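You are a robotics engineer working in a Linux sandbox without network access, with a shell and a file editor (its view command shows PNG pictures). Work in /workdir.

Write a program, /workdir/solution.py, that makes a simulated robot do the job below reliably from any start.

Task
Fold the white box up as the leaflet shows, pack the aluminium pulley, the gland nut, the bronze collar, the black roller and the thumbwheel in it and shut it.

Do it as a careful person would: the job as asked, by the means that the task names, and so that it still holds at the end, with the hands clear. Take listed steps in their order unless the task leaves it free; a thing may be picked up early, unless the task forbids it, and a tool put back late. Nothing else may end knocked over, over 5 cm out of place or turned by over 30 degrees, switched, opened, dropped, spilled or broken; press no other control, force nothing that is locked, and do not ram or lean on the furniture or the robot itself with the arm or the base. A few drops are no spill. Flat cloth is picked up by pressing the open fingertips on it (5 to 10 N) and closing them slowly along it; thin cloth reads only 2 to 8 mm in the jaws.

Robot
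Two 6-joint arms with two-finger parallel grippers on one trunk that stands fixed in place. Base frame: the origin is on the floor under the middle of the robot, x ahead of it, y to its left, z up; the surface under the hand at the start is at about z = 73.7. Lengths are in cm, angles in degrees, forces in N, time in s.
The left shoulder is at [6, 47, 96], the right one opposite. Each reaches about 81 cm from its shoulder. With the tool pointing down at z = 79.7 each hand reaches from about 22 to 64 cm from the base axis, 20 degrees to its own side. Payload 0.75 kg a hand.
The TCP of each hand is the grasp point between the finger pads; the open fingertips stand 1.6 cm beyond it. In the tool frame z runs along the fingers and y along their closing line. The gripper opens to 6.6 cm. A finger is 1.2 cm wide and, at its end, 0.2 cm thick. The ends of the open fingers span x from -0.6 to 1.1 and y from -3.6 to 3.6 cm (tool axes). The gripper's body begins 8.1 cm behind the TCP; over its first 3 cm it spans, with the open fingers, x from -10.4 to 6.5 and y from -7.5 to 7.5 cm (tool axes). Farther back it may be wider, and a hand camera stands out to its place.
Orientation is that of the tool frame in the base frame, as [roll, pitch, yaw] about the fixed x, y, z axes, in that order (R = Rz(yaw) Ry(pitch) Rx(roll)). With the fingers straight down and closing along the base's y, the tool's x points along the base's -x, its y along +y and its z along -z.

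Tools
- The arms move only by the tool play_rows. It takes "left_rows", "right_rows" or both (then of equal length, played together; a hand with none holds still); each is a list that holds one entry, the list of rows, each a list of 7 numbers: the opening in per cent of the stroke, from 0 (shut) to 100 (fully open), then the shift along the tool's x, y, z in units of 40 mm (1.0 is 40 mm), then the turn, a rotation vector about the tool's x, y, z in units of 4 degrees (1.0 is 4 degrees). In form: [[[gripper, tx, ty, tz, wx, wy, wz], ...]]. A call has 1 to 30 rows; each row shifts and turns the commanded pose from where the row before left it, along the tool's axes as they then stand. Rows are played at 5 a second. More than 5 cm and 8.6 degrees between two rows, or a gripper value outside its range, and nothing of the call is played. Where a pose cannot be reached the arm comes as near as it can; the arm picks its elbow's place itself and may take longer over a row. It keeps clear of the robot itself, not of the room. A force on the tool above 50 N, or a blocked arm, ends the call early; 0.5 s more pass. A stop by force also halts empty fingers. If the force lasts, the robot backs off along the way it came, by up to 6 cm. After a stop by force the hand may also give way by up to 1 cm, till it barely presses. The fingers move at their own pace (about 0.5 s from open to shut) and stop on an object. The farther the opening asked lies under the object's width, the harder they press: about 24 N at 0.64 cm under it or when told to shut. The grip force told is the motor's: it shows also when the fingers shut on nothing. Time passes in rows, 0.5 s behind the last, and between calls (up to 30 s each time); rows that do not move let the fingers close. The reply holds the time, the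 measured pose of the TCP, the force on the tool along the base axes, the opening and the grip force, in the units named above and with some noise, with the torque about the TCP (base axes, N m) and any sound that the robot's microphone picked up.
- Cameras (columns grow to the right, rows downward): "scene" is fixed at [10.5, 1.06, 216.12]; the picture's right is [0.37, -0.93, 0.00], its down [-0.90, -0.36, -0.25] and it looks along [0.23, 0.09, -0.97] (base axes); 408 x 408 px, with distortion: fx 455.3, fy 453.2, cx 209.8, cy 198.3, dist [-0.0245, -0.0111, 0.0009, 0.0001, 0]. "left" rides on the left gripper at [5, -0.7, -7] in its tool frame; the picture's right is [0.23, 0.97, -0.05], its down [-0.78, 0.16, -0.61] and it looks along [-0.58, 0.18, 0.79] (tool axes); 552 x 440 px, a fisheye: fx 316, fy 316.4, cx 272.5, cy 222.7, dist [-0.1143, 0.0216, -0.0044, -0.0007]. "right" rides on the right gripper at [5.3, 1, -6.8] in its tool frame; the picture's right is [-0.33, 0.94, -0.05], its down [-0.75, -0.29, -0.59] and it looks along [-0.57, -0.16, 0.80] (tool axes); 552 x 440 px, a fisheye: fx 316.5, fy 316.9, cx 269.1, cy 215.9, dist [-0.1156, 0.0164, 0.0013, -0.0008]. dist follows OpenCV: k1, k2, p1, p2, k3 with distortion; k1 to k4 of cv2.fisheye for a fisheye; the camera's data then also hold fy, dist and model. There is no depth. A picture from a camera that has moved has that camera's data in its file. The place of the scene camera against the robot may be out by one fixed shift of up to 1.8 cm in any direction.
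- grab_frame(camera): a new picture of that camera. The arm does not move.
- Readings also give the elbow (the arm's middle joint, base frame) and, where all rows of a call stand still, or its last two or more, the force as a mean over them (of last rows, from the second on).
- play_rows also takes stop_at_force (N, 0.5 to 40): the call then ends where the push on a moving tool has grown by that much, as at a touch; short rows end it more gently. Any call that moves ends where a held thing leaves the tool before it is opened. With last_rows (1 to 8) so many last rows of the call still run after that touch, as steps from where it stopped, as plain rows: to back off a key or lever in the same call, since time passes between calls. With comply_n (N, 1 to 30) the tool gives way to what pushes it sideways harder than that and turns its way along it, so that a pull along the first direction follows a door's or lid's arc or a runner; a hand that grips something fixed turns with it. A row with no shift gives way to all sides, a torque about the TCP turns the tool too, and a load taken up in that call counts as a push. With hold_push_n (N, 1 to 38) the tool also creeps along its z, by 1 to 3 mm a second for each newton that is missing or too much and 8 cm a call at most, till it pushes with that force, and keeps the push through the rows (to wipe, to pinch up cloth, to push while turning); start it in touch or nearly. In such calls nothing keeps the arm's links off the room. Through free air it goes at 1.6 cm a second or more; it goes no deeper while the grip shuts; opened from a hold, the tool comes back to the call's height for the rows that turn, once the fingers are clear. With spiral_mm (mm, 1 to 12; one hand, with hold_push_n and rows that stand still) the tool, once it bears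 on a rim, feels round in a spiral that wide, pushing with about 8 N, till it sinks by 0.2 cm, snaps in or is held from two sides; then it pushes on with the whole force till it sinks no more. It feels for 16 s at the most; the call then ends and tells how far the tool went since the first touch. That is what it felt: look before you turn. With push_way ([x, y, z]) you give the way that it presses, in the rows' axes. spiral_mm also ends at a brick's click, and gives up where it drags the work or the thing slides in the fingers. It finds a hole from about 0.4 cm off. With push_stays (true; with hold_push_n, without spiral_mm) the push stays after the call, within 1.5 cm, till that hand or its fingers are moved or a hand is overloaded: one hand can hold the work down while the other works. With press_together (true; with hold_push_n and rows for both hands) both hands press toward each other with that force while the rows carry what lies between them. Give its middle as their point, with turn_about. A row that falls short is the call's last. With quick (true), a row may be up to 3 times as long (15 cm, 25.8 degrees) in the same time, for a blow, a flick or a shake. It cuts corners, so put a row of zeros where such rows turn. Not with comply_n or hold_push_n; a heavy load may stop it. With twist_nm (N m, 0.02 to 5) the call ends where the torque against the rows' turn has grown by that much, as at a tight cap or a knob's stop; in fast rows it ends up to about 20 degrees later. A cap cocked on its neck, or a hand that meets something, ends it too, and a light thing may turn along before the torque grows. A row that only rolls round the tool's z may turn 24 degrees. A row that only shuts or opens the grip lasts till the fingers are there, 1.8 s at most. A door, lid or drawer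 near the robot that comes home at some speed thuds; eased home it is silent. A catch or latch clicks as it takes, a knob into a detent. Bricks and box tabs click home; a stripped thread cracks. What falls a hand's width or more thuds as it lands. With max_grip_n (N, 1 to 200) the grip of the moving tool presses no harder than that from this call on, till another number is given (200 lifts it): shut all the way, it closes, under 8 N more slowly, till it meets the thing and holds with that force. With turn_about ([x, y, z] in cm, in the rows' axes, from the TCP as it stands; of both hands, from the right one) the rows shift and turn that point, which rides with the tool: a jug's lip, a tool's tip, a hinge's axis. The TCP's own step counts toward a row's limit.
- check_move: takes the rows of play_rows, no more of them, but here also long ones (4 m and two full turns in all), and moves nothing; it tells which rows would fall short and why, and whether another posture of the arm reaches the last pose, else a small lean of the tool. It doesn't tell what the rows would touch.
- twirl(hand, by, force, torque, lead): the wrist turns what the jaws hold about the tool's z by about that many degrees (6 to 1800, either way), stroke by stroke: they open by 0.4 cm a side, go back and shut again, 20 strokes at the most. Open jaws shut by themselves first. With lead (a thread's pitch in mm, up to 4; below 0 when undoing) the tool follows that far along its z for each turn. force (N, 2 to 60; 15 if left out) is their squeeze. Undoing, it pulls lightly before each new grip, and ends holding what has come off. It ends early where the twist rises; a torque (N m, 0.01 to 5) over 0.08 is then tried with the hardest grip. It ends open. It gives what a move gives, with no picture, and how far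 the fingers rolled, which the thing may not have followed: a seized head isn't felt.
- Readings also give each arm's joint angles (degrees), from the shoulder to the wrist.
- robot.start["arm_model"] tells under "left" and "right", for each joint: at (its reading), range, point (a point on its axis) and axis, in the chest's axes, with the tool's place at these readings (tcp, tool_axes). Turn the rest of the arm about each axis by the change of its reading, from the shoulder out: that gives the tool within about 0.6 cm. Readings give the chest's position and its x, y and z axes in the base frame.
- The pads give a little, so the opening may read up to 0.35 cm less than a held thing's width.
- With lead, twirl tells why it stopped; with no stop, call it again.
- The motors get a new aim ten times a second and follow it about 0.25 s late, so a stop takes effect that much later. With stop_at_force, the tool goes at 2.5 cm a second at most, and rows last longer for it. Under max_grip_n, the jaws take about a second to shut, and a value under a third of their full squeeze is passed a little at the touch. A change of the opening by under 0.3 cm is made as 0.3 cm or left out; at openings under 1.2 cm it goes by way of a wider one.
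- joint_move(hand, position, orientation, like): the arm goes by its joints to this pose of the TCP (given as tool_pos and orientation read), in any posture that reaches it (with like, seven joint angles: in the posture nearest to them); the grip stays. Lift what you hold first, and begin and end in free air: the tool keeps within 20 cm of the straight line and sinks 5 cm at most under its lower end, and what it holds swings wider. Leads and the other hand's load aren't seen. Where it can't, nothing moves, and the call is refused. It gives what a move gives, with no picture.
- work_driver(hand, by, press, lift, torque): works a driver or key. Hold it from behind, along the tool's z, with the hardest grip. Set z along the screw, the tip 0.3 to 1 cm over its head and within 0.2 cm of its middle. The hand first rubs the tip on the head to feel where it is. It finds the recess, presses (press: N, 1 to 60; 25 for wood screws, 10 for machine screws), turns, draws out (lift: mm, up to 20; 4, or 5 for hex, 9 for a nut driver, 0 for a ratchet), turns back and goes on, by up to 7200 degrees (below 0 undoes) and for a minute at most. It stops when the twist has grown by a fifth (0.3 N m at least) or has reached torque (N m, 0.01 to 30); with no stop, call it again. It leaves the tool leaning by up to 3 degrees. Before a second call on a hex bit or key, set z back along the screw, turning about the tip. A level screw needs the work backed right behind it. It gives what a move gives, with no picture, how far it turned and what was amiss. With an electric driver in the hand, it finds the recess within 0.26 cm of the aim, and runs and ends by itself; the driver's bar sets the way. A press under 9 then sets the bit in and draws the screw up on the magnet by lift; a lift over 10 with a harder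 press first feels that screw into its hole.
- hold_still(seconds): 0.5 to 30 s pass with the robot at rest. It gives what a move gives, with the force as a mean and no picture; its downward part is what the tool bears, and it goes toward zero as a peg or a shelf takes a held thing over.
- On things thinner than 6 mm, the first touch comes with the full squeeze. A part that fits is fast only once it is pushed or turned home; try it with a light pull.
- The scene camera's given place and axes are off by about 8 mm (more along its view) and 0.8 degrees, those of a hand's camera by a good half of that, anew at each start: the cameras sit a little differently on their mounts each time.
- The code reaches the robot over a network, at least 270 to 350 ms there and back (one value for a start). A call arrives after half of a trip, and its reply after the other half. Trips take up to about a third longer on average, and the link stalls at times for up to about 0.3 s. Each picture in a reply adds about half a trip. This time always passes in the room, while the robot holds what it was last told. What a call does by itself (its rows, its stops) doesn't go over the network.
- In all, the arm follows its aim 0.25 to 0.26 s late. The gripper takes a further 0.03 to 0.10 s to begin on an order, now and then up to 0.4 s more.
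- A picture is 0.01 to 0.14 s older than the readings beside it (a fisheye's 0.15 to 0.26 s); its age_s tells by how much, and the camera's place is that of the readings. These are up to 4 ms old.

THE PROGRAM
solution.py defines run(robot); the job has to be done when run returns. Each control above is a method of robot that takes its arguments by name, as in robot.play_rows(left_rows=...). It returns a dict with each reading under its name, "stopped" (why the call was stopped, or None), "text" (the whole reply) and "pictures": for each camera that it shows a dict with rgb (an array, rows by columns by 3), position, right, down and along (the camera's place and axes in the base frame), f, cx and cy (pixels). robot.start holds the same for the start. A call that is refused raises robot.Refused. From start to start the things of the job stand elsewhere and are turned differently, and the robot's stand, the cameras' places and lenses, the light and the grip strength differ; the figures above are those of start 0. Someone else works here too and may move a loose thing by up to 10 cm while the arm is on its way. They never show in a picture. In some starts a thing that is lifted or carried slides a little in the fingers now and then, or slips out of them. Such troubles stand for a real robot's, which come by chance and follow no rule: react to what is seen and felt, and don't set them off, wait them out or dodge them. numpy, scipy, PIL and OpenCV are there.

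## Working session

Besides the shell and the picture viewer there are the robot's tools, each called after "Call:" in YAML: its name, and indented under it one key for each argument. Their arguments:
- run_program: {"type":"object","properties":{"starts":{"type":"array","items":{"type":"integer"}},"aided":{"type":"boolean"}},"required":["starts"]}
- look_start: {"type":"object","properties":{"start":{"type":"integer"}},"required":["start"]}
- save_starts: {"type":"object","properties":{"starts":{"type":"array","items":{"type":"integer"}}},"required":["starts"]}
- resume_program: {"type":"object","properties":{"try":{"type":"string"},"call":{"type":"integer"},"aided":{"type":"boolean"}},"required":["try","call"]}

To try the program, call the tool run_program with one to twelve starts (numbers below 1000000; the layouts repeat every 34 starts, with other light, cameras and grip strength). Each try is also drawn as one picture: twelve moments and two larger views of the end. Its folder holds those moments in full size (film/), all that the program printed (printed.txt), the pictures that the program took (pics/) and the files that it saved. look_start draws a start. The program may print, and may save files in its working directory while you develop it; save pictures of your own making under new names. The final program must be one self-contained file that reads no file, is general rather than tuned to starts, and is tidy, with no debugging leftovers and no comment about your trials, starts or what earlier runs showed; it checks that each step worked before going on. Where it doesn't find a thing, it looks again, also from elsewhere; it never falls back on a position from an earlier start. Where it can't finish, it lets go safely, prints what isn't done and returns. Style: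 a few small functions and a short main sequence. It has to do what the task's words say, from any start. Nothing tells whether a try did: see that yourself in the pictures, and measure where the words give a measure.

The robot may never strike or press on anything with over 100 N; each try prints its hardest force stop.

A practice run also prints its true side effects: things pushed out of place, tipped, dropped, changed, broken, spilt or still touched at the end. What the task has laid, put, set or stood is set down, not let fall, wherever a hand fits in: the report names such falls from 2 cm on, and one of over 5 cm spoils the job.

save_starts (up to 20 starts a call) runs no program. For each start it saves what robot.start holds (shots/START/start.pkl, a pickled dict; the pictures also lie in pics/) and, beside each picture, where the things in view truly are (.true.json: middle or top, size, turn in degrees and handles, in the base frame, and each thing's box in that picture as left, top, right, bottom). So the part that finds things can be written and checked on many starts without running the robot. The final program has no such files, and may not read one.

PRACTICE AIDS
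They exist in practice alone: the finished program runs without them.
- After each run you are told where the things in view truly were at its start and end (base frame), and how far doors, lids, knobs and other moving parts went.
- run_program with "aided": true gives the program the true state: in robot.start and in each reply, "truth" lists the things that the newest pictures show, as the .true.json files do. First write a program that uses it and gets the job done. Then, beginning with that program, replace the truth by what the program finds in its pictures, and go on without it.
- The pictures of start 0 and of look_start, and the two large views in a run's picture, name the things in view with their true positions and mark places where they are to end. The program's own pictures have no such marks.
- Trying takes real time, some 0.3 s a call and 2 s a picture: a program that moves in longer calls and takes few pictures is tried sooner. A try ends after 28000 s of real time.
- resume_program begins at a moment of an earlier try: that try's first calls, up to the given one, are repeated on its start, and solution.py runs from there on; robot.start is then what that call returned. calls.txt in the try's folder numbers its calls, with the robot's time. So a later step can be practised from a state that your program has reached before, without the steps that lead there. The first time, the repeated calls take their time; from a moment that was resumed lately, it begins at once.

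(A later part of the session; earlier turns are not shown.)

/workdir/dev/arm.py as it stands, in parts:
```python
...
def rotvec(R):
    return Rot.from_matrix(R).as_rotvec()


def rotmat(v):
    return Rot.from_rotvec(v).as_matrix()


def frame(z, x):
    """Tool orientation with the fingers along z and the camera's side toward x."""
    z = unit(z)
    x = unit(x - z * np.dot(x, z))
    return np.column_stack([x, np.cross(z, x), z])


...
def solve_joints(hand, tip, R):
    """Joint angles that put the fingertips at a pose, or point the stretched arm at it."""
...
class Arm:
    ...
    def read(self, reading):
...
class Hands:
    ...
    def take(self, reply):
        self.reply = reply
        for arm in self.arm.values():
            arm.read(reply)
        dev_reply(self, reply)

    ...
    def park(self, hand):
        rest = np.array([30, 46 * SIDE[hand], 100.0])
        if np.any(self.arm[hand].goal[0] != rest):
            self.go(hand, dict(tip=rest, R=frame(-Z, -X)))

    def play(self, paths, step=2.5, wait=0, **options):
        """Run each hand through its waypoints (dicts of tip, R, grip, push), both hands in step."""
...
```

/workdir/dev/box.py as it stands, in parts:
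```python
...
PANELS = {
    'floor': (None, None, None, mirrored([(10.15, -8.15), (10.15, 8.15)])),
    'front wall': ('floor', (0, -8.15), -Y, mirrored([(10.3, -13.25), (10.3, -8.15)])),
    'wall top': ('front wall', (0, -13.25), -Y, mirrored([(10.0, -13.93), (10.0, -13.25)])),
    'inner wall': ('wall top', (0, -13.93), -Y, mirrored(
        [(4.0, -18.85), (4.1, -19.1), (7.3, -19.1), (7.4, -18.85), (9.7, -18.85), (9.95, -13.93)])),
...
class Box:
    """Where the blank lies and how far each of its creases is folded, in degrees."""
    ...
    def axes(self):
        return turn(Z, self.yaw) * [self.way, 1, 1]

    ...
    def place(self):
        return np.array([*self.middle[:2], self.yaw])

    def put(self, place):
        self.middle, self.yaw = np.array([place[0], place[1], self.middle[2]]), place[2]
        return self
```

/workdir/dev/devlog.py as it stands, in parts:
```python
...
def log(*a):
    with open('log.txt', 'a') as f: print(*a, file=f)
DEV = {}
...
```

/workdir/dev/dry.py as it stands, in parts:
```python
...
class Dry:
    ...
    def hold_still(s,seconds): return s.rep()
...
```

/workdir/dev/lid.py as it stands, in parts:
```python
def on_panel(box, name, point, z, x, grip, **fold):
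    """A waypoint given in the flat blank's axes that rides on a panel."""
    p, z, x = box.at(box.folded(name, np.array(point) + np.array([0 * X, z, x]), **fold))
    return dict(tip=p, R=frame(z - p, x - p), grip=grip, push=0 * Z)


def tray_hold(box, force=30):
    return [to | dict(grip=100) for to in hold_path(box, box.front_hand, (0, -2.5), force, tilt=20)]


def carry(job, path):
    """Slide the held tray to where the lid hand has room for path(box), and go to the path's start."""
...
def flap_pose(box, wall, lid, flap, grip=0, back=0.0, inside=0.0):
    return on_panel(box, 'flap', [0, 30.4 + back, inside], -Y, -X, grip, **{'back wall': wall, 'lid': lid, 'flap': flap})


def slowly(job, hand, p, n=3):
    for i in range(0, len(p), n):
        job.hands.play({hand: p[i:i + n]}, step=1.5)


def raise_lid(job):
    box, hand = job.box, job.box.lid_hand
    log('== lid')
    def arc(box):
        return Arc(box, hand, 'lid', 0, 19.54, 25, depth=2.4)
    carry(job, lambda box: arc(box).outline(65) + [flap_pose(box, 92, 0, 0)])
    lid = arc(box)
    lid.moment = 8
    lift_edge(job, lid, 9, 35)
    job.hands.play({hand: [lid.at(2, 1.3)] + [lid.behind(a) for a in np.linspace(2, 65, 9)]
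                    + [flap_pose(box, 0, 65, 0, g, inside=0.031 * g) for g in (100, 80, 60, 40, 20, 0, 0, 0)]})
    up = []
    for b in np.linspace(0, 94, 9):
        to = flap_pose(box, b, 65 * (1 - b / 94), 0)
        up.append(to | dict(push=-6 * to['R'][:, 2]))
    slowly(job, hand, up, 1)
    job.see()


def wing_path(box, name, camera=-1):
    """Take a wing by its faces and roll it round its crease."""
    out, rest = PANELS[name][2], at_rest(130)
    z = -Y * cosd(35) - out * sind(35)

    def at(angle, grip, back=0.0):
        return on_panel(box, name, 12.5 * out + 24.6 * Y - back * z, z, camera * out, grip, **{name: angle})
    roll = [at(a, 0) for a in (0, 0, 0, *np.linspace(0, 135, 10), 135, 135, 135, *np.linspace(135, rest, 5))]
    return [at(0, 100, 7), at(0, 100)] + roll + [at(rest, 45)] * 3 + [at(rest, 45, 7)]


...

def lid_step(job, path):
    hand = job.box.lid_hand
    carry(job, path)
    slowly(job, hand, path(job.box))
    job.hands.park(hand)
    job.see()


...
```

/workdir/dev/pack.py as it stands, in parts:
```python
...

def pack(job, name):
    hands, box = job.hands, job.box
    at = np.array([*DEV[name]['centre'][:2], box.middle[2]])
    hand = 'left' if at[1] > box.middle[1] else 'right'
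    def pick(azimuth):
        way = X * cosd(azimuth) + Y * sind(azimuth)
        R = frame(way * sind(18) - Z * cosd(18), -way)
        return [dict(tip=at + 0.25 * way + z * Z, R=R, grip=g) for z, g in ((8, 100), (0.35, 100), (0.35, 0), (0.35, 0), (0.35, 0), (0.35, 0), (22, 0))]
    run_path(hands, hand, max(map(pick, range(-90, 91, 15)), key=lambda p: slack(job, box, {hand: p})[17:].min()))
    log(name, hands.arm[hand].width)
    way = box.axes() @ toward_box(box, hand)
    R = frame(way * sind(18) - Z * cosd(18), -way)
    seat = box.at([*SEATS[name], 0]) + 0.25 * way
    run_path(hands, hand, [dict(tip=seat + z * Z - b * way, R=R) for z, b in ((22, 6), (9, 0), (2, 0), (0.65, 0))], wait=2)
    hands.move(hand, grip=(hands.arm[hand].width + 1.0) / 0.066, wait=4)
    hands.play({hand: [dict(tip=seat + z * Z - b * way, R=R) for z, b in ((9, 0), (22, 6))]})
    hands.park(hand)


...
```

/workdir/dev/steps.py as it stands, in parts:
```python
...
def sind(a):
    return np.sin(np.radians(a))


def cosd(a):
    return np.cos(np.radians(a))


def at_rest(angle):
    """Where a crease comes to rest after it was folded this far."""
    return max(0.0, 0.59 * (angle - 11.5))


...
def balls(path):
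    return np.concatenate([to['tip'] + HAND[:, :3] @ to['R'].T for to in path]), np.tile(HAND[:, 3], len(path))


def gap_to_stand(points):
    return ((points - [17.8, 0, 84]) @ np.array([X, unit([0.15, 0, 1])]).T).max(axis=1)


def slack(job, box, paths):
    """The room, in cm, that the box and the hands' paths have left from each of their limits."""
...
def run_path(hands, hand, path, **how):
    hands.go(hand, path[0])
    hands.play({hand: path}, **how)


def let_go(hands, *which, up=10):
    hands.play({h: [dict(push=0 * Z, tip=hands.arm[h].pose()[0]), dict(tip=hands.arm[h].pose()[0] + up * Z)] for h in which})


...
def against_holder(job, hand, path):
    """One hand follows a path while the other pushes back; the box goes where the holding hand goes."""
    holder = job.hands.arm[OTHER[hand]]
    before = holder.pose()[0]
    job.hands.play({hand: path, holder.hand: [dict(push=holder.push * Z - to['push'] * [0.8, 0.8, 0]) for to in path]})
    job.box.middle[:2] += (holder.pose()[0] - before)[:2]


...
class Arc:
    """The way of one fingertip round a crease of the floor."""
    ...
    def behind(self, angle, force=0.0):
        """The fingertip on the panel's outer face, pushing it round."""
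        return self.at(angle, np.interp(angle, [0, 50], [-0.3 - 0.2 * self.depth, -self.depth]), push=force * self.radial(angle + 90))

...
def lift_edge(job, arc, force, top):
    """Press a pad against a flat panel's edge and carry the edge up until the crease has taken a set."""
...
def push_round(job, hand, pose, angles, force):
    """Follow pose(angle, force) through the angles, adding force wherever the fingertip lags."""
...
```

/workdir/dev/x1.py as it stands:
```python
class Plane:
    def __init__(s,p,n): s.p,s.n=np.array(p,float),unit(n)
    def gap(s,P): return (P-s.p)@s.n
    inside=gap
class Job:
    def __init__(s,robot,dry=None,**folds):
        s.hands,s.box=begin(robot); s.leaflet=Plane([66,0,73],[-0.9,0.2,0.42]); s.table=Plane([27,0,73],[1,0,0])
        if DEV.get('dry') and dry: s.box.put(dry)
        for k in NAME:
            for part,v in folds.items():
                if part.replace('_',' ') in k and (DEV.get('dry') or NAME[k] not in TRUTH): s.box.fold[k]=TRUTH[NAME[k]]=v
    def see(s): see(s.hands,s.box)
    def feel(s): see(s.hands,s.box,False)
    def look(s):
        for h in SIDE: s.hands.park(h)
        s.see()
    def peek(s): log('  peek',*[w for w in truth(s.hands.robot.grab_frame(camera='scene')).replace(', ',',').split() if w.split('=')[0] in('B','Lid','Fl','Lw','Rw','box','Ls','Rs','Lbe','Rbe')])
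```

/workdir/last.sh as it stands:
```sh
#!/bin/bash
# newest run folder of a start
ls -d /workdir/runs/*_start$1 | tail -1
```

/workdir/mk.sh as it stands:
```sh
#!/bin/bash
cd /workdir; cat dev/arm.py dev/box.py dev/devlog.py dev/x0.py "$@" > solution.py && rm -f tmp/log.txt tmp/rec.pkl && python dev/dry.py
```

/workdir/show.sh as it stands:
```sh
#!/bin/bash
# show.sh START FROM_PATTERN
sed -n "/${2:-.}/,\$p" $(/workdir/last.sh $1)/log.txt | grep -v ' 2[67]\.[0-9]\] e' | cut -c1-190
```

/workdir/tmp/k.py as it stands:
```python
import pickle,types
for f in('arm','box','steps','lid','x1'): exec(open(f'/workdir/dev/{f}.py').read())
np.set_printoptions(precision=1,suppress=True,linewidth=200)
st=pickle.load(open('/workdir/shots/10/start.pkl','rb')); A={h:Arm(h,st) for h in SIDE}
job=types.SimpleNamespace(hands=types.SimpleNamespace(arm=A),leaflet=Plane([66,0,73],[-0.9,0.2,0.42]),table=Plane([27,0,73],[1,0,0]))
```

```bash
cd /workdir
python - <<'E'
s=open('dev/lid.py').read()
a=s.index('def wing_path'); b=s.index('def lid_step')
s=s[:a]+'''def wing_arc(box, name):
    return Arc(box, box.lid_hand, name, 2.3, 4.4, 5, 30, 1.2)


def wing_path(box, name):
    """Take a wing by its faces, roll it up while laying the lid down, and end with one finger behind it."""
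    out = PANELS[name][2]
    z = -Y * cosd(28) - out * sind(28)

    def at(angle, grip, back=0.0):
        fold = {k: np.interp(angle, [40, 105], [box.fold[k], 0]) for k in ('back wall', 'lid')}
        point = 12.8 * out + 24.6 * Y - back * z + 0.031 * grip * (angle > 0) * Z
        return on_panel(box, name, point, z, -out, grip, **{name: angle}, **fold)
    roll = [at(a, 0) for a in (0, 0, 0, *np.linspace(0, 110, 10))]
    return [at(0, 100, 7), at(0, 100)] + roll + [at(110, g) for g in (25, 50, 75)] + [wing_arc(box, name).behind(110)]


def fold_wing(job, name):
    log('==', name)
    box, hand = job.box, job.box.lid_hand
    carry(job, lambda b: wing_path(b, name) + [wing_arc(b, name).behind(166)])
    slowly(job, hand, wing_path(box, name))
    arc = wing_arc(box, name)
    push_round(job, hand, arc.behind, [110, 130, 150, 166], 3)
    against_holder(job, hand, [arc.behind(a) for a in np.linspace(166, 80, 8)] + [arc.at(80, 0, 14)])
    job.hands.park(hand)
    job.see()


'''+s[b:]
open('dev/lid.py','w').write(s)
E
cat > dev/e19.py <<'E'
def main(robot):
    job=Job(robot,(40.8,0.2,0.12),side=88,_ear=80,front_wall=90,wall_top=90,inner_wall=90,back_wall=30,lid=17); box=job.box
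    run_path(job.hands,'right',tray_hold(box)); job.see()
    for name in ('far wing','near wing'):
        fold_wing(job,name)
    log('== flap')
    DEV['quiet']=1
    lid_step(job,flap_path)
    job.hands.play({'right':[tray_hold(box.put(p),8)[-1] for p in np.linspace(box.place(),[42,0,0],5)]},step=1); let_go(job.hands,'right'); job.look()
E
./mk.sh dev/steps.py dev/lid.py dev/x1.py dev/e19.py; grep -E 'place|==' tmp/log.txt
```

```text
== far wing
   place [31.9 12.2 -8.2] room -2.1Traceback (most recent call last):
  File "/workdir/dev/dry.py", line 27, in <module>
    G['TRUTH'].update({k:10 for k in G['SHORT'].values()},box=(43.3,2.2,73.2,0,0)); G['DEV']['dry']=1; os.chdir('/workdir/tmp'); d=Dry(); G['run'](d); print('ok',d.t)
                                                                                                                                          ~~~~~~~~^^^
  File "/workdir/solution.py", line 339, in run
    if DEV.get('dry'): return main(robot)
                              ~~~~^^^^^^^
  File "/workdir/solution.py", line 756, in main
    fold_wing(job,name)
    ~~~~~~~~~^^^^^^^^^^
  File "/workdir/solution.py", line 711, in fold_wing
    slowly(job, hand, wing_path(box, name))
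    ~~~~~~^^^^^^^^^^^^^^^^^^^^^^^^^^^^^^^^^
  File "/workdir/solution.py", line 668, in slowly
    job.hands.play({hand: p[i:i + n]}, step=1.5)
    ~~~~~~~~~~~~~~^^^^^^^^^^^^^^^^^^^^^^^^^^^^^^
  File "/workdir/solution.py", line 200, in play
    rows[h] += self.arm[h].rows_to(p + t * shift, R @ rotmat(t * spin), grip, push + t * more)
               ~~~~~~~~~~~~~~~~~~~^^^^^^^^^^^^^^^^^^^^^^^^^^^^^^^^^^^^^^^^^^^^^^^^^^^^^^^^^^^^
  File "/workdir/solution.py", line 131, in rows_to
    q = self.joints_for(tip, R)
  File "/workdir/solution.py", line 113, in joints_for
    raise Stuck(f'the {self.hand} hand cannot reach {np.round(tip, 1)}')
<run_path>.Stuck: the left hand cannot reach [44.  35.3 76.1]
```

```bash
cd /workdir && cat > tmp/t.py <<'E'
exec(open('/workdir/tmp/k.py').read())
box=Box([42,-1,73.2],0.1); box.fold.update({k:90 for k in PANELS if 'wing' not in k}); box.fold.update({'back wall':30,'lid':17,'flap':0})
for name in ('far wing','near wing'):
    print(name)
    for to in wing_path(box,name)+[wing_arc(box,name).behind(166)]:
        p,r=balls([to])
        print(np.degrees(solve_joints('left',to['tip'],to['R'])),to['tip']-box.middle,round((p[2:,2]-r[2:]).min()-73,1),round((gap_to_stand(p)-r).min(),1))
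E
python tmp/t.py
```

```text
far wing
[  7.9  61.8  33.1  46.1 105.    6.7] [13.6 26.  15.4] 13.9 34.7
[12.8 57.8 49.9 46.1 92.7  0.8] [10.7 21.5 10.8] 9.4 31.9
[12.8 57.8 49.9 46.1 92.7  0.8] [10.7 21.5 10.8] 9.4 31.9
[12.8 57.8 49.9 46.1 92.7  0.8] [10.7 21.5 10.8] 9.4 31.9
[12.8 57.8 49.9 46.1 92.7  0.8] [10.7 21.5 10.8] 9.4 31.9
[12.8 57.8 49.9 46.1 92.7  0.8] [10.7 21.5 10.8] 9.4 31.9
[14.9 57.3 46.9 41.2 93.5 -6.4] [10.7 21.  11.3] 10.2 31.9
[ 17.   55.7  46.5  36.2  92.7 -14.6] [10.5 20.5 11.7] 11.1 31.7
[ 19.3  52.7  49.   31.3  90.  -23.5] [10.2 20.1 12.1] 12.1 31.4
[ 18.4  46.6  61.9  32.4  80.2 -40.8] [ 9.7 20.9 11.4] 11.6 30.5
[ 16.1  41.1  76.2  38.6  68.7 -62.6] [ 9.  22.2 10. ] 10.6 28.3
[ 13.3  37.8  88.8  49.2  58.8 -87.6] [ 8.3 23.3  8.4] 9.4 26.0
[  10.4   37.4   99.4   65.3   52.8 -117.4] [ 7.5 24.3  6.6] 6.9 23.8
[   7.6   40.5  107.3   84.7   53.4 -150.1] [ 6.8 25.1  4.4] 3.2 21.8
[   6.5   44.1  112.7   99.8   57.2 -176.8] [ 6.1 25.3  2.9] 0.8 20.3
[   6.8   44.   114.2  100.9   57.4 -178.5] [ 5.4 25.3  2.6] 0.5 19.6
[  7.   44.  115.7 102.1  57.6 179.8] [ 4.7 25.2  2.4] 0.3 18.9
[  7.3  44.  117.1 103.2  57.8 178.1] [ 4.  25.1  2.1] -0.0 18.1
[ 17.9  33.3 104.8  45.6  43.1 -99.5] [ 2.9 24.6  3.5] 5.7 19.8
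[  19.1   34.4  109.2   50.7   38.9 -105. ] [ 0.9 24.4  1.3] 3.4 17.8
near wing
[  66.1  -17.4  160.6 -126.1   18.6   23.9] [-18.5  22.8  15.4] 13.9 3.3
[  60.8    4.1  152.9 -156.    28.    51.3] [-14.8  18.9  10.8] 9.4 1.3
[  60.8    4.1  152.9 -156.    28.    51.3] [-14.8  18.9  10.8] 9.4 1.3
[  60.8    4.1  152.9 -156.    28.    51.3] [-14.8  18.9  10.8] 9.4 1.3
[  60.8    4.1  152.9 -156.    28.    51.3] [-14.8  18.9  10.8] 9.4 1.3
[  60.8    4.1  152.9 -156.    28.    51.3] [-14.8  18.9  10.8] 9.4 1.3
[  62.3    1.7  148.3 -133.8   18.3   41.1] [-14.6  18.5  11.3] 10.2 1.4
[ 62.1   0.8 143.2 -94.3  12.8  12.2] [-14.4  18.   11.7] 11.1 2.1
[ 60.6   0.9 137.8 -48.3  14.4 -24.1] [-14.   17.6  12.1] 12.1 3.4
[ 55.    0.8 139.6 -23.2   7.8 -40.4] [-13.7  18.6  11.4] 11.6 3.1
[  46.1    2.4  143.5   92.8    8.7 -150.3] [-13.3  19.9  10. ] 10.6 2.2
[  35.7    7.6  145.8  108.3   24.2 -163.2] [-12.8  21.2   8.4] 9.4 2.5
[  25.    17.   145.3  106.9   40.4 -162.8] [-12.2  22.3   6.6] 6.9 3.2
[  15.9   29.7  141.   101.2   54.8 -159.8] [-11.7  23.2   4.4] 3.2 4.8
[  11.1   38.9  134.2   93.1   63.2 -149.9] [-11.1  23.6   2.9] 0.8 6.7
[  10.7   39.6  132.6   92.2   63.3 -148.9] [-10.3  23.7   2.6] 0.5 7.4
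[  10.3   40.4  130.9   91.4   63.3 -148. ] [-9.6 23.8  2.4] 0.3 8.1
[   9.9   41.2  129.3   90.6   63.3 -147. ] [-8.9 23.8  2.1] -0.0 8.9
[  28.9   19.7  133.5   77.8   22.1 -129.3] [-7.7 23.5  3.5] 5.7 7.5
[  26.8   25.6  129.6   81.1   22.7 -135. ] [-5.7 23.7  1.3] 3.4 9.5
```

```bash
cd /workdir && python - <<'E'
s=open('dev/lid.py').read()
a=s.index('def wing_path'); b=s.index('def fold_wing')
s=s[:a]+'''def wing_path(box, name):
    """Take a wing by its faces and roll it up; then, with one finger behind it, lay the lid down."""
    out = PANELS[name][2]
    z = -Y * cosd(28) - out * sind(28)

    def at(angle, grip, back=0.0):
        return on_panel(box, name, 12.7 * out + 24.6 * Y - back * z, z, -out, grip, **{name: angle})
    roll = [at(a, 0) for a in (0, 0, 0, *np.linspace(0, 118, 10))]
    first, last = roll[-1], wing_arc(box, name).behind(118)
    spin, finger = rotvec(first['R'].T @ last['R']), np.sign(last['R'][:, 1] @ box.axes() @ out) * 0.033 * Y
    for t in np.linspace(0, 1, 9)[1:]:
        R, grip = first['R'] @ rotmat(t * spin), min(100, 200 * t)
        pad = (1 - t) * first['tip'] + t * (last['tip'] + last['R'] @ finger * 100)
        roll.append(dict(last, tip=pad - R @ finger * grip, R=R, grip=grip))
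    return [at(0, 100, 7), at(0, 100)] + roll


'''+s[b:]
s=s.replace("2.3, 4.4, 5, 30, 1.2)","2.3, 4.4, 5, 30, 1.4)")
open('dev/lid.py','w').write(s)
E
./mk.sh dev/steps.py dev/lid.py dev/x1.py dev/e19.py; grep -E 'place|==' tmp/log.txt
```

```text
ok 40
== far wing
   place [40.8 0.2 6.9] room 1.5
== near wing
   place [48.8 -4.9 11.9] room 2.1
== flap
   place [44.8 -0.9 16.5] room 0.1
```

Call:
resume_program:
  try: "031_start10"
  call: 221
  aided: true

```text
start 10: the program ran to its end; ended at 524 s after 23 calls; force stops 0; side effects: sample box is still touched; picture: runs/035_start10/film.png
truly, at the start (base frame, cm): white box middle [43.3, 2.2, 73.2], turned 0.0 degrees; aluminium pulley middle [31.8, 33.6, 74.0], turned -11.0 degrees; white box inside top [43.3, 2.4, 73.4], turned 0.0 degrees; gland nut middle [35.7, -20.8, 74.0], turned 179.0 degrees; bronze collar middle [32.6, 43.3, 74.1], turned -45.0 degrees; black roller middle [51.7, -25.6, 74.0], turned 5.0 degrees; thumbwheel middle [51.8, -33.1, 73.9], turned -58.0 degrees; white box left front ear middle [30.5, -8.5, 73.2], turned to -0.0 degrees (shut 90.0, open 0.0); white box wall top middle [43.2, -11.4, 73.2], turned to -0.0 degrees (shut 90.0, open 0.0); white box inner wall middle [43.2, -14.2, 73.2], turned to -0.0 degrees (shut 90.0, open 0.0); white box front wall middle [43.2, -8.5, 73.2], turned to -0.0 degrees (shut 90.0, open 0.0); white box left side middle [30.6, 2.3, 73.2], turned to 0.0 degrees (shut 90.0, open 0.0); white box left back ear middle [30.7, 13.0, 73.2], turned to 0.0 degrees (shut 90.0, open 0.0); white box left lid wing middle [31.8, 23.5, 73.2], turned to 0.0 degrees (shut 90.0, open 0.0); white box back wall middle [43.4, 12.9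, 73.2], turned to -0.0 degrees (shut 90.0, open 0.0); white box lid middle [43.4, 23.1, 73.2], turned to 0.0 degrees (shut 90.0, open 0.0)
truly, at the end (base frame, cm): white box middle [32.3, 12.7, 73.2], turned 8.0 degrees; aluminium pulley middle [31.1, 34.5, 74.0], turned -16.0 degrees; white box inside top [32.3, 12.9, 73.4], turned 8.0 degrees; gland nut middle [35.6, -26.8, 74.0], turned -163.0 degrees; bronze collar middle [32.6, 43.3, 74.1], turned -45.0 degrees; black roller middle [52.1, -26.6, 74.0], turned 1.0 degrees; thumbwheel middle [51.8, -33.1, 73.9], turned -58.0 degrees; white box inner wall middle [33.4, 5.3, 75.9], turned to 98.6 degrees (shut 90.0, open 0.0); white box front wall middle [33.5, 4.6, 75.8], turned to 89.5 degrees (shut 90.0, open 0.0); white box wall top middle [33.4, 4.9, 78.4], turned to 80.4 degrees (shut 90.0, open 0.0); white box right front ear middle [40.6, 5.9, 75.8], turned to 89.6 degrees (shut 90.0, open 0.0); white box left side middle [22.3, 11.3, 75.8], turned to 89.5 degrees (shut 90.0, open 0.0); white box right side middle [42.4, 14.1, 75.8], turned to 89.4 degrees (shut 90.0, open 0.0); white box left back ear middle [23.9, 20.0, 75.8], turned to 79.9 degrees (shut 90.0, open 0.0); white box right back ear middle [38.5, 22.0, 75.8], turned to 79.6 degrees (shut 90.0, open 0.0); white box back wall middle [30.9, 23.3, 73.5], turned to 5.2 degrees (shut 90.0, open 0.0)
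truly, parts that move: white box left front ear turns from 90 (shut) to 0 (open) degrees: -0 at the start, -0 to -0 on the way, -0 at the end; white box wall top turns from 90 (shut) to 0 (open) degrees: -0 at the start, -0 to 80.4 on the way, 80.4 at the end; white box inner wall turns from 90 (shut) to 0 (open) degrees: -0 at the start, -0 to 98.7 on the way, 98.6 at the end; white box front wall turns from 90 (shut) to 0 (open) degrees: -0 at the start, -0 to 89.5 on the way, 89.5 at the end; white box left side turns from 90 (shut) to 0 (open) degrees: 0 at the start, 0 to 89.5 on the way, 89.5 at the end; white box left back ear turns from 90 (shut) to 0 (open) degrees: 0 at the start, 0 to 84.1 on the way, 79.9 at the end; white box left lid wing turns from 90 (shut) to 0 (open) degrees: 0 at the start, 0 to 0.1 on the way, 0.1 at the end; white box back wall turns from 90 (shut) to 0 (open) degrees: -0 at the start, -0 to 29.9 on the way, 5.2 at the end
```

```bash
cd /workdir && ./show.sh 10 '== far' | tail -70 | cut -c1-150; tail -3 $(./last.sh 10)/calls.txt
```

```text
== far wing
   place [40.9 0.2 6.6] room 1.2
492 l[16.2 24.9 16.0] e[0.14 0.34 0.65] F[-19 3 1] w6.6  
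494 l[12.7 20.2 11.0] e[-0.03 -0.12 0.17] F[-4 1 1] w0.2  
496  
498 l[12.0 19.0 12.1] e[0.01 0.04 -0.00] F[18 -6 -3] w0.2 Rw=37 B=29 
500 l[10.3 18.2 12.8] e[-0.03 0.01 0.01] F[13 -6 -2] w0.2 Lid=18 Rw=76 
502 l[8.2 18.4 12.6] e[-0.09 -0.01 -0.04] F[8 -4 -3] w0.2 Rw=115 box=(40.9,0.2,73.2,6.4,0) 
504 l[6.6 21.4 8.8] e[0.61 0.35 0.28] F[3 -0 4] w5.0 Lid=20 Rw=101 box=(40.8,0.2,73.2,6.6,0) 
506 l[5.5 23.3 5.4] e[0.42 0.31 0.20] F[-4 2 3] w6.6 Lid=14 Rw=99 box=(40.8,0.3,73.2,7.1,0) 
507 l[5.5 24.2 3.5] e[0.49 0.08 0.29] F[-5 1 4] w6.6 r[-0.2 -2.3 0.3] e[-0.16 0.07 0.02] F[-5 -5 25] w6.6 Fl=2 Lid=5 Rw=88 box=(40.6,0.3,73.2,8.0,0) 
508 l[4.8 24.5 2.8] e[0.27 0.37 0.02] F[9 1 -2] w6.6 Rw=86 box=(40.5,0.4,73.2,9.3,0) 
   round 130 3.0 lag 0.29
510 l[4.1 24.7 1.9] e[0.22 0.56 -0.15] F[6 2 4] w6.6 Fl=1 Lid=1 Rw=85 box=(40.4,0.3,73.2,10.8,0) 
   round 150 4.4 lag 0.01
511 l[3.9 24.7 1.1] e[0.32 0.55 -0.12] F[5 2 5] w6.6 Lid=0 Rw=82 box=(40.3,0.3,73.2,11.4,0) 
   round 166 4.4 lag -0.02
515 l[7.3 24.1 18.9] e[0.09 -0.09 0.07] F[-0 -1 -5] w6.6 box=(40.4,0.4,73.2,11.4,0) Lbe=80 Rbe=80 B=5 
  seen Fl=1 Rw=82 box=(40.4, 0.4, 73.2, 11.4, 0) Ls=90 Rs=89 Lfe=80 Rfe=90 Lbe=80 Rbe=80 F=90 T=80 I=99 B=5
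== near wing
   place [31.7 12.5 6.8] room -14.3
524 r[0.6 -2.3 0.3] e[0.65 -0.22 0.01] F[4 2 24] w6.6 box=(32.3,12.7,73.2,8.0,0) 
  seen Fl=1 Rw=82 box=(32.3, 12.7, 73.2, 8.0, 0) Ls=90 Rs=89 Lfe=80 Rfe=90 Lbe=80 Rbe=80 F=90 T=80 I=99 B=5

         ~~~~^^^^^^^
  File "solution.py", line 760, in main
    fold_wing(job,name)
    ~~~~~~~~~^^^^^^^^^^
  File "solution.py", line 714, in fold_wing
    carry(job, lambda b: wing_path(b, name) + [wing_arc(b, name).behind(166)])
    ~~~~~^^^^^^^^^^^^^^^^^^^^^^^^^^^^^^^^^^^^^^^^^^^^^^^^^^^^^^^^^^^^^^^^^^^^^
  File "solution.py", line 659, in carry
    hands.go(box.lid_hand, path(box)[0])
    ~~~~~~~~^^^^^^^^^^^^^^^^^^^^^^^^^^^^
  File "solution.py", line 165, in go
    aim = arm.joints_for(to['tip'], to['R'])
  File "solution.py", line 113, in joints_for
    raise Stuck(f'the {self.hand} hand cannot reach {np.round(tip, 1)}')
<run_path>.Stuck: the left hand cannot reach [12.2 40.9 75.3]

242 517.4 s grab_frame
243 523.9 s play_rows
244 524.2 s grab_frame
```

```bash
cd /workdir
python - <<'E'
s=open('dev/lid.py').read()
a=s.index('    up = []'); b=s.index('def lid_step')
s=s[:a]+'''    up = []
    for b in np.linspace(0, 90, 9):
        to = flap_pose(box, b, np.interp(b, [0, 60], [65, 22]), 0)
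        up.append(to | dict(push=-7 * to['R'][:, 2]))
    up += [flap_pose(box, b, 20, 0) for b in (80, 68, 56)] + [flap_pose(box, 56, 20, 0, 70)] * 3 + [flap_pose(box, 56, 20, 0, 70, 6)]
    slowly(job, hand, up, 2)
    job.hands.park(hand)
    job.see()


def wing_path(box, name):
    """Roll a wing up by its faces, then slide the jaws over it and the lid and squeeze it nearly flat."""
    out, rest = PANELS[name][2], at_rest(128)
    z = -Y * cosd(35) - out * sind(35)

    def held(angle, grip, up=0.0):
        return on_panel(box, name, 12.6 * out + (24.6 + up) * Y, z, -out, grip, **{name: angle})

    def astride(x, behind, before, up=0.0):
        return on_panel(box, 'lid', x * out + (24.9 + up) * Y + (before - behind) / 2 * Z, z, -out, (before + behind) / 0.066)
    roll = [held(a, 0) for a in (0, 0, 0, *np.linspace(0, 130, 10), 130, 130, *np.linspace(130, rest, 5))]
    path = [held(0, 100, 5), held(0, 100)] + roll + [held(rest, 45)] * 3 + [held(rest, 45, 4), astride(13.5, 1.5, 2.8, 4)]
    path += [astride(13.5, 1.5, 2.8), astride(10.5, 1, 2.8), astride(9, 0.3, 3), astride(7.2, 0.2, 2.6), astride(6, 0.2, 2)]
    return path + [astride(4.6, 0.2, 1.8)] + [astride(4.6, 0.15, 1.15)] * 5 + [astride(4.6, 1, 5.6)] * 3 + [astride(4.6, 1, 5.6, 10)]


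'''+s[b:]
open('dev/lid.py','w').write(s)
E
cat > dev/e19.py <<'E'
def main(robot):
    job=Job(robot,(44.1,-4.1,0.075),side=88,_ear=80,front_wall=90,wall_top=90,inner_wall=90); box=job.box
    run_path(job.hands,'right',tray_hold(box)); job.see()
    raise_lid(job)
    if DEV.get('dry'): box.fold.update({'back wall':56,'lid':20})
    for name in ('far wing','near wing'):
        log('==',name)
        lid_step(job,lambda b:wing_path(b,name))
    let_go(job.hands,'right'); job.look()
E
./mk.sh dev/steps.py dev/lid.py dev/x1.py dev/e19.py; grep -E 'place|==' tmp/log.txt
```

```text
== lid
   place [40.7 -0.2 7.2] room 2.2Traceback (most recent call last):
  File "/workdir/dev/dry.py", line 27, in <module>
    G['TRUTH'].update({k:10 for k in G['SHORT'].values()},box=(43.3,2.2,73.2,0,0)); G['DEV']['dry']=1; os.chdir('/workdir/tmp'); d=Dry(); G['run'](d); print('ok',d.t)
                                                                                                                                          ~~~~~~~~^^^
  File "/workdir/solution.py", line 339, in run
    if DEV.get('dry'): return main(robot)
                              ~~~~^^^^^^^
  File "/workdir/solution.py", line 744, in main
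    raise_lid(job)
    ~~~~~~~~~^^^^^
  File "/workdir/solution.py", line 687, in raise_lid
    slowly(job, hand, up, 2)
    ~~~~~~^^^^^^^^^^^^^^^^^^
  File "/workdir/solution.py", line 668, in slowly
    job.hands.play({hand: p[i:i + n]}, step=1.5)
    ~~~~~~~~~~~~~~^^^^^^^^^^^^^^^^^^^^^^^^^^^^^^
  File "/workdir/solution.py", line 200, in play
    rows[h] += self.arm[h].rows_to(p + t * shift, R @ rotmat(t * spin), grip, push + t * more)
               ~~~~~~~~~~~~~~~~~~~^^^^^^^^^^^^^^^^^^^^^^^^^^^^^^^^^^^^^^^^^^^^^^^^^^^^^^^^^^^^
  File "/workdir/solution.py", line 131, in rows_to
    q = self.joints_for(tip, R)
  File "/workdir/solution.py", line 113, in joints_for
    raise Stuck(f'the {self.hand} hand cannot reach {np.round(tip, 1)}')
<run_path>.Stuck: the left hand cannot reach [41.3  5.5 94.8]
```

```bash
cd /workdir && python - <<'E'
s=open('dev/lid.py').read()
a=s.index('def raise_lid'); b=s.index('def wing_path')
s=s[:a]+'''def lid_arc(box):
    arc = Arc(box, box.lid_hand, 'lid', 0, 19.54, 25, depth=2.4)
    arc.moment = 8
    return arc


def lid_path(box):
    """Get under the raised edge, lift the lid, take it by the flap and pull the back wall up with it."""
    arc = lid_arc(box)
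    path = [arc.at(2, 1.3)] + [arc.behind(a) for a in np.linspace(2, 65, 9)]
    path += [flap_pose(box, 0, 65, 0, g, inside=0.031 * g) for g in (100, 80, 60, 40, 20, 0, 0, 0)]
    up = [flap_pose(box, b, np.interp(b, [0, 70], [65, 16]), 0) for b in np.linspace(0, 86, 9)]
    path += [dict(to, push=-7 * to['R'][:, 2]) for to in up]
    return path + [flap_pose(box, b, 18, 0) for b in (70, 54)] + [flap_pose(box, 54, 18, 0, 70, back) for back in (0, 0, 0, 6)]


def raise_lid(job):
    box, hand = job.box, job.box.lid_hand
    log('== lid')
    carry(job, lambda b: [lid_arc(b).at(0, 1, 10)] + lid_path(b))
    lift_edge(job, lid_arc(box), 9, 35)
    slowly(job, hand, lid_path(box), 4)
    job.hands.park(hand)
    job.see()


'''+s[b:]
open('dev/lid.py','w').write(s)
E
./mk.sh dev/steps.py dev/lid.py dev/x1.py dev/e19.py; grep -E 'place|==' tmp/log.txt
```

```text
ok 43
== lid
   place [37.9 3.8 5.0] room 2.2
== far wing
   place [36.0 6.8 14.8] room 2.2
== near wing
   place [36.0 6.8 14.8] room 2.3
```

```bash
cd /workdir && python - <<'E'
s=open('dev/pack.py').read()
a=s.index('def pack'); b=s.index("    log(name")
s=s[:a]+'''def table_path(job, hand, at, steps):
    def path(azimuth):
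        way = X * cosd(azimuth) + Y * sind(azimuth)
        R = frame(way * sind(18) - Z * cosd(18), -way)
        return [dict(tip=np.array([*at[:2], job.box.middle[2] + z]) + 0.25 * way, R=R, grip=g) for z, g in steps]
    return max(map(path, range(-90, 91, 15)), key=lambda p: slack(job, job.box, {hand: p})[17:].min())


def pick(job, name):
    at = DEV[name]['centre']
    hand = 'left' if at[1] > job.box.middle[1] else 'right'
    run_path(job.hands, hand, table_path(job, hand, at, [(8, 100), (0.35, 100)] + [(0.35, 0)] * 4 + [(22, 0)]))
    return hand


def set_aside(job, name, to):
    hand = pick(job, name)
    run_path(job.hands, hand, table_path(job, hand, to, [(8, 0), (0.4, 0), (0.4, 0)] + [(0.4, 100)] * 4 + [(8, 100)]))
    job.hands.park(hand)


def pack(job, name):
    hands, box = job.hands, job.box
    hand = pick(job, name)
'''+s[b:]
open('dev/pack.py','w').write(s)
E
sed -i "s/^    run_path(job.hands,'right',tray_hold(box)); job.see()/    set_aside(job,'aluminium pulley',(52,47)); set_aside(job,'bronze collar',(43,52))\n&/" dev/e19.py
./mk.sh dev/steps.py dev/lid.py dev/pack.py dev/x1.py dev/e19.py; grep -E 'place|==' tmp/log.txt
```

```text
ok 47
== lid
   place [37.9 3.8 5.0] room 2.2
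== far wing
   place [36.0 6.8 14.8] room 2.2
== near wing
   place [36.0 6.8 14.8] room 2.3
```

Call:
resume_program:
  try: "029_start10"
  call: 188
  aided: true

```text
start 10: the program ran to its end; ended at 595 s after 72 calls; force stops 0; side effects: none; picture: runs/036_start10/film.png
truly, at the start (base frame, cm): white box middle [43.3, 2.2, 73.2], turned 0.0 degrees; aluminium pulley middle [31.8, 33.6, 74.0], turned -11.0 degrees; white box inside top [43.3, 2.4, 73.4], turned 0.0 degrees; gland nut middle [35.7, -20.8, 74.0], turned 179.0 degrees; bronze collar middle [32.6, 43.3, 74.1], turned -45.0 degrees; black roller middle [51.7, -25.6, 74.0], turned 5.0 degrees; thumbwheel middle [51.8, -33.1, 73.9], turned -58.0 degrees; white box left front ear middle [30.5, -8.5, 73.2], turned to -0.0 degrees (shut 90.0, open 0.0); white box wall top middle [43.2, -11.4, 73.2], turned to -0.0 degrees (shut 90.0, open 0.0); white box inner wall middle [43.2, -14.2, 73.2], turned to -0.0 degrees (shut 90.0, open 0.0); white box front wall middle [43.2, -8.5, 73.2], turned to -0.0 degrees (shut 90.0, open 0.0); white box left side middle [30.6, 2.3, 73.2], turned to 0.0 degrees (shut 90.0, open 0.0); white box left back ear middle [30.7, 13.0, 73.2], turned to 0.0 degrees (shut 90.0, open 0.0); white box left lid wing middle [31.8, 23.5, 73.2], turned to 0.0 degrees (shut 90.0, open 0.0); white box back wall middle [43.4, 12.9, 73.2], turned to -0.0 degrees (shut 90.0, open 0.0); white box lid middle [43.4, 23.1, 73.2], turned to 0.0 degrees (shut 90.0, open 0.0)
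truly, at the end (base frame, cm): white box middle [49.1, -4.9, 73.2], turned 15.0 degrees; aluminium pulley middle [52.6, 46.9, 74.0], turned -46.0 degrees; white box inside top [49.0, -4.7, 73.4], turned 15.0 degrees; gland nut middle [35.6, -26.8, 74.0], turned -163.0 degrees; black roller middle [52.1, -26.6, 74.0], turned 1.0 degrees; thumbwheel middle [51.8, -33.1, 73.9], turned -58.0 degrees; white box lid flap middle [43.0, 18.3, 88.9], turned to 0.5 degrees (shut 90.0, open 0.0); white box lid middle [44.6, 12.2, 81.4], turned to 22.2 degrees (shut 90.0, open 0.0); white box left lid wing middle [34.8, 8.4, 82.9], turned to 69.7 degrees (shut 90.0, open 0.0); white box left front ear middle [44.1, -14.3, 75.8], turned to 89.6 degrees (shut 90.0, open 0.0); white box right lid wing middle [54.9, 13.7, 82.9], turned to 68.6 degrees (shut 90.0, open 0.0)
truly, parts that move: white box left front ear turns from 90 (shut) to 0 (open) degrees: -0 at the start, -0 to 89.6 on the way, 89.6 at the end; white box wall top turns from 90 (shut) to 0 (open) degrees: -0 at the start, -0 to 80.5 on the way, 80.5 at the end; white box inner wall turns from 90 (shut) to 0 (open) degrees: -0 at the start, -0 to 98.7 on the way, 98.6 at the end; white box front wall turns from 90 (shut) to 0 (open) degrees: -0 at the start, -0 to 89.5 on the way, 89.5 at the end; white box left side turns from 90 (shut) to 0 (open) degrees: 0 at the start, 0 to 90.6 on the way, 89.5 at the end; white box left back ear turns from 90 (shut) to 0 (open) degrees: 0 at the start, 0 to 88 on the way, 83.6 at the end; white box left lid wing turns from 90 (shut) to 0 (open) degrees: 0 at the start, 0 to 128.4 on the way, 69.7 at the end; white box back wall turns from 90 (shut) to 0 (open) degrees: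 -0 at the start, -0 to 67.1 on the way, 27.5 at the end
```

```bash
cd /workdir && ./show.sh 10 '== lid' | tail -70 | cut -c1-150 | sed 's/ F\[[^]]*\]//g'; tail -3 $(./last.sh 10)/calls.txt
```

```text
== lid
   place [38.0 3.8 4.9] room 2.2
471 r[0.6 -2.4 0.3] e[0.61 -0.31 0.02] w6.6 box=(39.0,3.7,73.2,3.7,0) 
  seen Lfe=90 T=80 F=90 box=(39.0, 3.7, 73.2, 3.7, 0) Ls=91 Rs=90 Rfe=80 Lbe=79 Rbe=79 I=99
473 l[0.5 30.9 12.0] e[0.48 0.15 0.57] w6.5 box=(39.0,3.7,73.2,3.6,0) 
476 l[0.2 29.8 1.3] e[0.15 0.03 0.03] w6.6 r[-0.5 -2.0 0.3] e[0.49 -0.18 0.01] w6.5 box=(38.8,3.8,73.2,3.4,0) 
480 l[-0.0 30.1 7.7] e[-0.01 -0.01 0.08] w6.5 Fl=1 Ls=90 
483 l[0.2 27.8 6.9] e[0.19 0.19 0.01] w6.6 Lid=14 box=(38.8,3.6,73.2,3.5,0) B=6 
485 l[0.2 21.7 14.4] e[0.17 0.25 0.04] w6.6 Fl=3 Lid=35 box=(38.8,3.8,73.2,3.5,0) Lbe=80 B=13 
488 l[0.2 18.3 16.6] e[0.20 0.02 0.06] w5.3 Fl=2 Lid=49 
490 l[0.2 20.5 15.5] e[0.17 0.02 -0.04] w0.2 Lid=50 B=12 
492 l[0.1 19.6 16.8] e[0.14 0.12 -0.05] w0.2 Fl=3 Lid=39 Rs=89 Lbe=83 B=25 
494 l[0.0 13.9 20.7] e[-0.01 0.11 -0.33] w0.2 r[-0.6 -2.0 0.5] e[0.29 -0.04 0.16] w6.5 Fl=1 Lid=23 box=(38.6,3.9,73.5,3.8,2) L
497 l[-0.0 10.5 21.0] e[-0.01 0.01 -0.94] w0.2 Fl=0 Lid=22 box=(38.6,3.9,73.2,3.9,0) Lbe=88 B=67 
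500 l[0.2 16.5 20.5] e[0.24 0.02 0.04] w4.7 Lid=24 Lbe=86 B=44 
  seen Lid=21 Lfe=90 T=80 F=90 box=(38.6, 3.9, 73.2, 3.9, 0) Ls=90 Rs=89 Rfe=80 Lbe=83 Rbe=83 I=99 B=26
== far wing
   place [38.6 3.9 3.9] room 1.6
506 l[12.8 24.2 14.7] e[0.13 0.31 0.59] w4.7 box=(38.6,3.9,73.2,3.8,0) 
508 l[12.8 20.5 10.6] e[0.16 0.01 0.10] w0.2  
510  
513 l[12.0 19.1 11.9] e[0.16 0.02 0.11] w0.2 Rw=41 B=25 
515 l[9.9 18.3 12.6] e[0.02 -0.12 0.14] w0.2 Lid=22 box=(38.6,3.9,73.2,3.7,0) Rw=84 
518 l[7.7 18.8 12.0] e[-0.14 -0.13 0.01] w0.2 Lid=24 box=(38.6,3.9,73.2,3.3,0) Lbe=82 Rw=127 
519  
522 l[10.0 18.2 12.6] e[0.03 -0.17 0.17] w0.2 Lid=22 Lbe=83 Rw=84 
524 l[10.8 18.5 12.4] e[0.06 0.00 0.08] w3.0 Rw=69 B=24 
528 l[13.5 23.0 14.1] e[0.03 0.03 0.08] w4.3  
530 l[9.6 20.2 11.8] e[0.56 0.46 0.13] w3.3 r[-0.5 -2.0 0.3] e[0.08 0.01 0.01] w6.5 Lid=24 box=(38.4,4.0,73.2,4.7,0) Lbe=85 
532 l[5.4 20.7 11.4] e[0.72 0.61 0.15] w2.2 r[-1.4 -1.5 0.3] e[-0.81 0.53 0.02] w6.5 box=(37.0,4.5,73.2,13.2,0) B=36 
533 l[4.8 20.4 11.1] e[0.16 0.10 0.06] w1.3 box=(37.0,4.5,73.2,13.7,0) B=35 
535 l[4.7 19.2 12.3] e[0.11 0.14 0.06] w6.6 Lid=29 Lbe=86 B=47 
538 l[4.7 25.8 19.7] e[0.07 -0.10 0.10] w6.6 Lbe=83 B=26 
  seen Lid=21 Lfe=90 T=80 F=90 box=(37.0, 4.5, 73.2, 13.7, 0) Ls=90 Rs=89 Rfe=80 Lbe=83 Rbe=83 I=99 Rw=69 B=26
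== near wing
   place [49.3 -6.1 14.4] room 0.4
548 r[-0.1 -1.5 0.4] e[-0.26 0.53 0.04] w6.5 Lid=20 box=(48.6,-4.6,73.2,17.5,0) Rbe=82 B=24 
549 box=(48.7,-4.6,73.2,17.5,0) 
  seen Lid=20 Lfe=90 T=80 F=90 box=(48.7, -4.6, 73.2, 17.5, 0) Ls=90 Rs=89 Rfe=80 Lbe=83 Rbe=82 I=99 Rw=69 B=24
552 l[-12.3 24.3 14.0] e[0.32 -0.16 0.52] w6.6  
555 l[-12.7 20.9 9.9] e[-0.06 -0.04 -0.04] w0.2 Lw=1 
557  
560 l[-12.0 19.5 11.5] e[-0.20 -0.16 0.08] w0.2 Lw=41 Rbe=83 B=26 
562 l[-10.2 18.7 12.2] e[-0.23 -0.30 0.10] w0.2 Lw=85 
565 l[-8.1 19.2 11.7] e[-0.17 -0.30 0.15] w0.2 Lw=128 Lid=21 
566  
569 l[-10.1 18.8 12.1] e[-0.10 -0.13 0.02] w0.2 Lw=84 Lid=20 box=(48.7,-4.6,73.2,17.4,0) 
571 l[-10.7 19.0 11.9] e[0.08 -0.07 0.00] w3.0 Lw=70 box=(48.7,-4.7,73.2,17.4,0) 
575 l[-13.5 23.7 13.5] e[0.02 0.09 0.00] w4.3 Rbe=82 B=24 
577 l[-9.7 19.9 11.4] e[-0.61 -0.51 0.19] w3.3 r[0.0 -3.3 0.3] e[-0.09 0.34 0.03] w6.5 Lid=23 box=(48.9,-4.8,73.2,16.3,0) Lbe=8
579 l[-4.7 20.5 10.8] e[-0.04 -0.09 0.02] w1.9 r[0.1 -3.5 0.4] e[0.07 0.17 0.04] w6.5 Lid=25 box=(49.1,-4.8,73.2,15.1,0) 
581 l[-4.8 20.8 10.6] e[-0.14 -0.06 0.00] w1.3 Lid=24 Lbe=84 
583 l[-4.6 19.6 11.8] e[-0.05 0.04 -0.04] w6.6 Lid=27 B=42 
586 l[-4.7 26.6 18.9] e[-0.09 -0.19 0.06] w6.6 box=(49.1,-4.9,73.2,15.1,0) Rbe=83 B=28 
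  seen Lw=70 Lid=22 Lfe=90 T=80 F=90 box=(49.1, -4.9, 73.2, 15.1, 0) Ls=90 Rs=89 Rfe=80 Lbe=84 Rbe=83 I=99 Rw=69 B=28
592 r[0.0 -3.0 10.4] e[0.06 0.13 0.07] w6.6 box=(49.1,-4.9,73.2,14.9,0) 
  seen Lw=70 Lid=22 Lfe=90 T=80 F=90 box=(49.1, -4.9, 73.2, 15.0, 0) Ls=90 Rs=89 Rfe=80 Lbe=84 Rbe=83 I=99 Rw=69 B=28
258 592.5 s play_rows
259 594.9 s joint_move
260 595.2 s grab_frame
```

```bash
cd /workdir && cat > dev/e22.py <<'E'
def main(robot):
    job=Job(robot,(49.1,-4.9,0.26),side=88,_ear=80,front_wall=90,wall_top=90,inner_wall=90,back_wall=28,lid=22,wing=70); box=job.box; H=job.hands
    run_path(H,'right',tray_hold(box)); job.see()
    def held(box,name,angle,grip,up=0.0):
        out=PANELS[name][2]; z=-Y*cosd(35)-out*sind(35)
        return on_panel(box,name,12.6*out+(24.6+up)*Y,z,-out,grip,**{name:angle})
    DEV['quiet']=1
    for name in ('near wing','far wing'):
        log('==',name)
        carry(job,lambda b:[held(b,name,70,60,5),held(b,name,30,0),held(b,name,130,0)])
        h=lambda *a:held(box,name,*a)
        H.play({'left':[h(70,60,5),h(70,60)]})
        for k in range(4):
            a=box.fold[name]
            H.play({'left':[h(a,0)]*4+[h(t,0) for t in np.linspace(a,130,6)]})
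            if name=='near wing': H.take(robot.hold_still(seconds=[2,5,10,20][k]))
            else: H.play({'left':[h(t,0) for t in [*np.linspace(130,30,10),*np.linspace(30,130,10),130]]})
            job.feel(); m=box.fold[name]
            H.play({'left':[h(t,0) for t in np.linspace(130,80,6)]+[h(80,70)]*6})
            job.feel(); log(k,m,box.fold[name],box.fold['lid'],box.fold['back wall'])
        H.play({'left':[h(80,70,6)]}); H.park('left')
    let_go(job.hands,'right'); job.look()
E
./mk.sh dev/steps.py dev/lid.py dev/pack.py dev/x1.py dev/e22.py; grep -E 'place|==' tmp/log.txt
```

```text
ok 31
== near wing
   place [49.1 -4.9 14.9] room 1.8
== far wing
   place [46.8 -4.8 22.1] room 2.2
```

Call:
resume_program:
  try: "036_start10"
  call: 259
  aided: true

```text
start 10: the program ran to its end; ended at 775 s after 47 calls; force stops 0; side effects: none; picture: runs/037_start10/film.png
truly, at the start (base frame, cm): white box middle [43.3, 2.2, 73.2], turned 0.0 degrees; aluminium pulley middle [31.8, 33.6, 74.0], turned -11.0 degrees; white box inside top [43.3, 2.4, 73.4], turned 0.0 degrees; gland nut middle [35.7, -20.8, 74.0], turned 179.0 degrees; bronze collar middle [32.6, 43.3, 74.1], turned -45.0 degrees; black roller middle [51.7, -25.6, 74.0], turned 5.0 degrees; thumbwheel middle [51.8, -33.1, 73.9], turned -58.0 degrees; white box left front ear middle [30.5, -8.5, 73.2], turned to -0.0 degrees (shut 90.0, open 0.0); white box wall top middle [43.2, -11.4, 73.2], turned to -0.0 degrees (shut 90.0, open 0.0); white box inner wall middle [43.2, -14.2, 73.2], turned to -0.0 degrees (shut 90.0, open 0.0); white box front wall middle [43.2, -8.5, 73.2], turned to -0.0 degrees (shut 90.0, open 0.0); white box left side middle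 [30.6, 2.3, 73.2], turned to 0.0 degrees (shut 90.0, open 0.0); white box left back ear middle [30.7, 13.0, 73.2], turned to 0.0 degrees (shut 90.0, open 0.0); white box left lid wing middle [31.8, 23.5, 73.2], turned to 0.0 degrees (shut 90.0, open 0.0); white box back wall middle [43.4, 12.9, 73.2], turned to -0.0 degrees (shut 90.0, open 0.0); white box lid middle [43.4, 23.1, 73.2], turned to 0.0 degrees (shut 90.0, open 0.0)
truly, at the end (base frame, cm): white box middle [46.8, -4.5, 73.2], turned 17.0 degrees; aluminium pulley middle [52.6, 46.9, 74.0], turned -46.0 degrees; white box inside top [46.7, -4.4, 73.4], turned 17.0 degrees; gland nut middle [35.6, -26.8, 74.0], turned -163.0 degrees; black roller middle [52.1, -26.6, 74.0], turned 1.0 degrees; thumbwheel middle [51.8, -33.1, 73.9], turned -58.0 degrees; white box lid flap middle [39.4, 19.8, 87.2], turned to 0.4 degrees (shut 90.0, open 0.0); white box lid middle [41.4, 13.1, 80.4], turned to 22.0 degrees (shut 90.0, open 0.0); white box left lid wing middle [32.0, 9.1, 82.0], turned to 76.5 degrees (shut 90.0, open 0.0); white box right lid wing middle [51.6, 15.1, 82.0], turned to 72.8 degrees (shut 90.0, open 0.0); white box left front ear middle [42.1, -14.1, 75.8], turned to 89.6 degrees (shut 90.0, open 0.0)
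truly, parts that move: white box left front ear turns from 90 (shut) to 0 (open) degrees: -0 at the start, -0 to 89.6 on the way, 89.6 at the end; white box wall top turns from 90 (shut) to 0 (open) degrees: -0 at the start, -0 to 80.5 on the way, 80.5 at the end; white box inner wall turns from 90 (shut) to 0 (open) degrees: -0 at the start, -0 to 98.7 on the way, 98.6 at the end; white box front wall turns from 90 (shut) to 0 (open) degrees: -0 at the start, -0 to 89.5 on the way, 89.5 at the end; white box left side turns from 90 (shut) to 0 (open) degrees: 0 at the start, 0 to 90.6 on the way, 89.4 at the end; white box left back ear turns from 90 (shut) to 0 (open) degrees: 0 at the start, 0 to 88 on the way, 81.9 at the end; white box left lid wing turns from 90 (shut) to 0 (open) degrees: 0 at the start, 0 to 129.1 on the way, 76.5 at the end; white box back wall turns from 90 (shut) to 0 (open) degrees: -0 at the start, -0 to 67.1 on the way, 21.9 at the end
```

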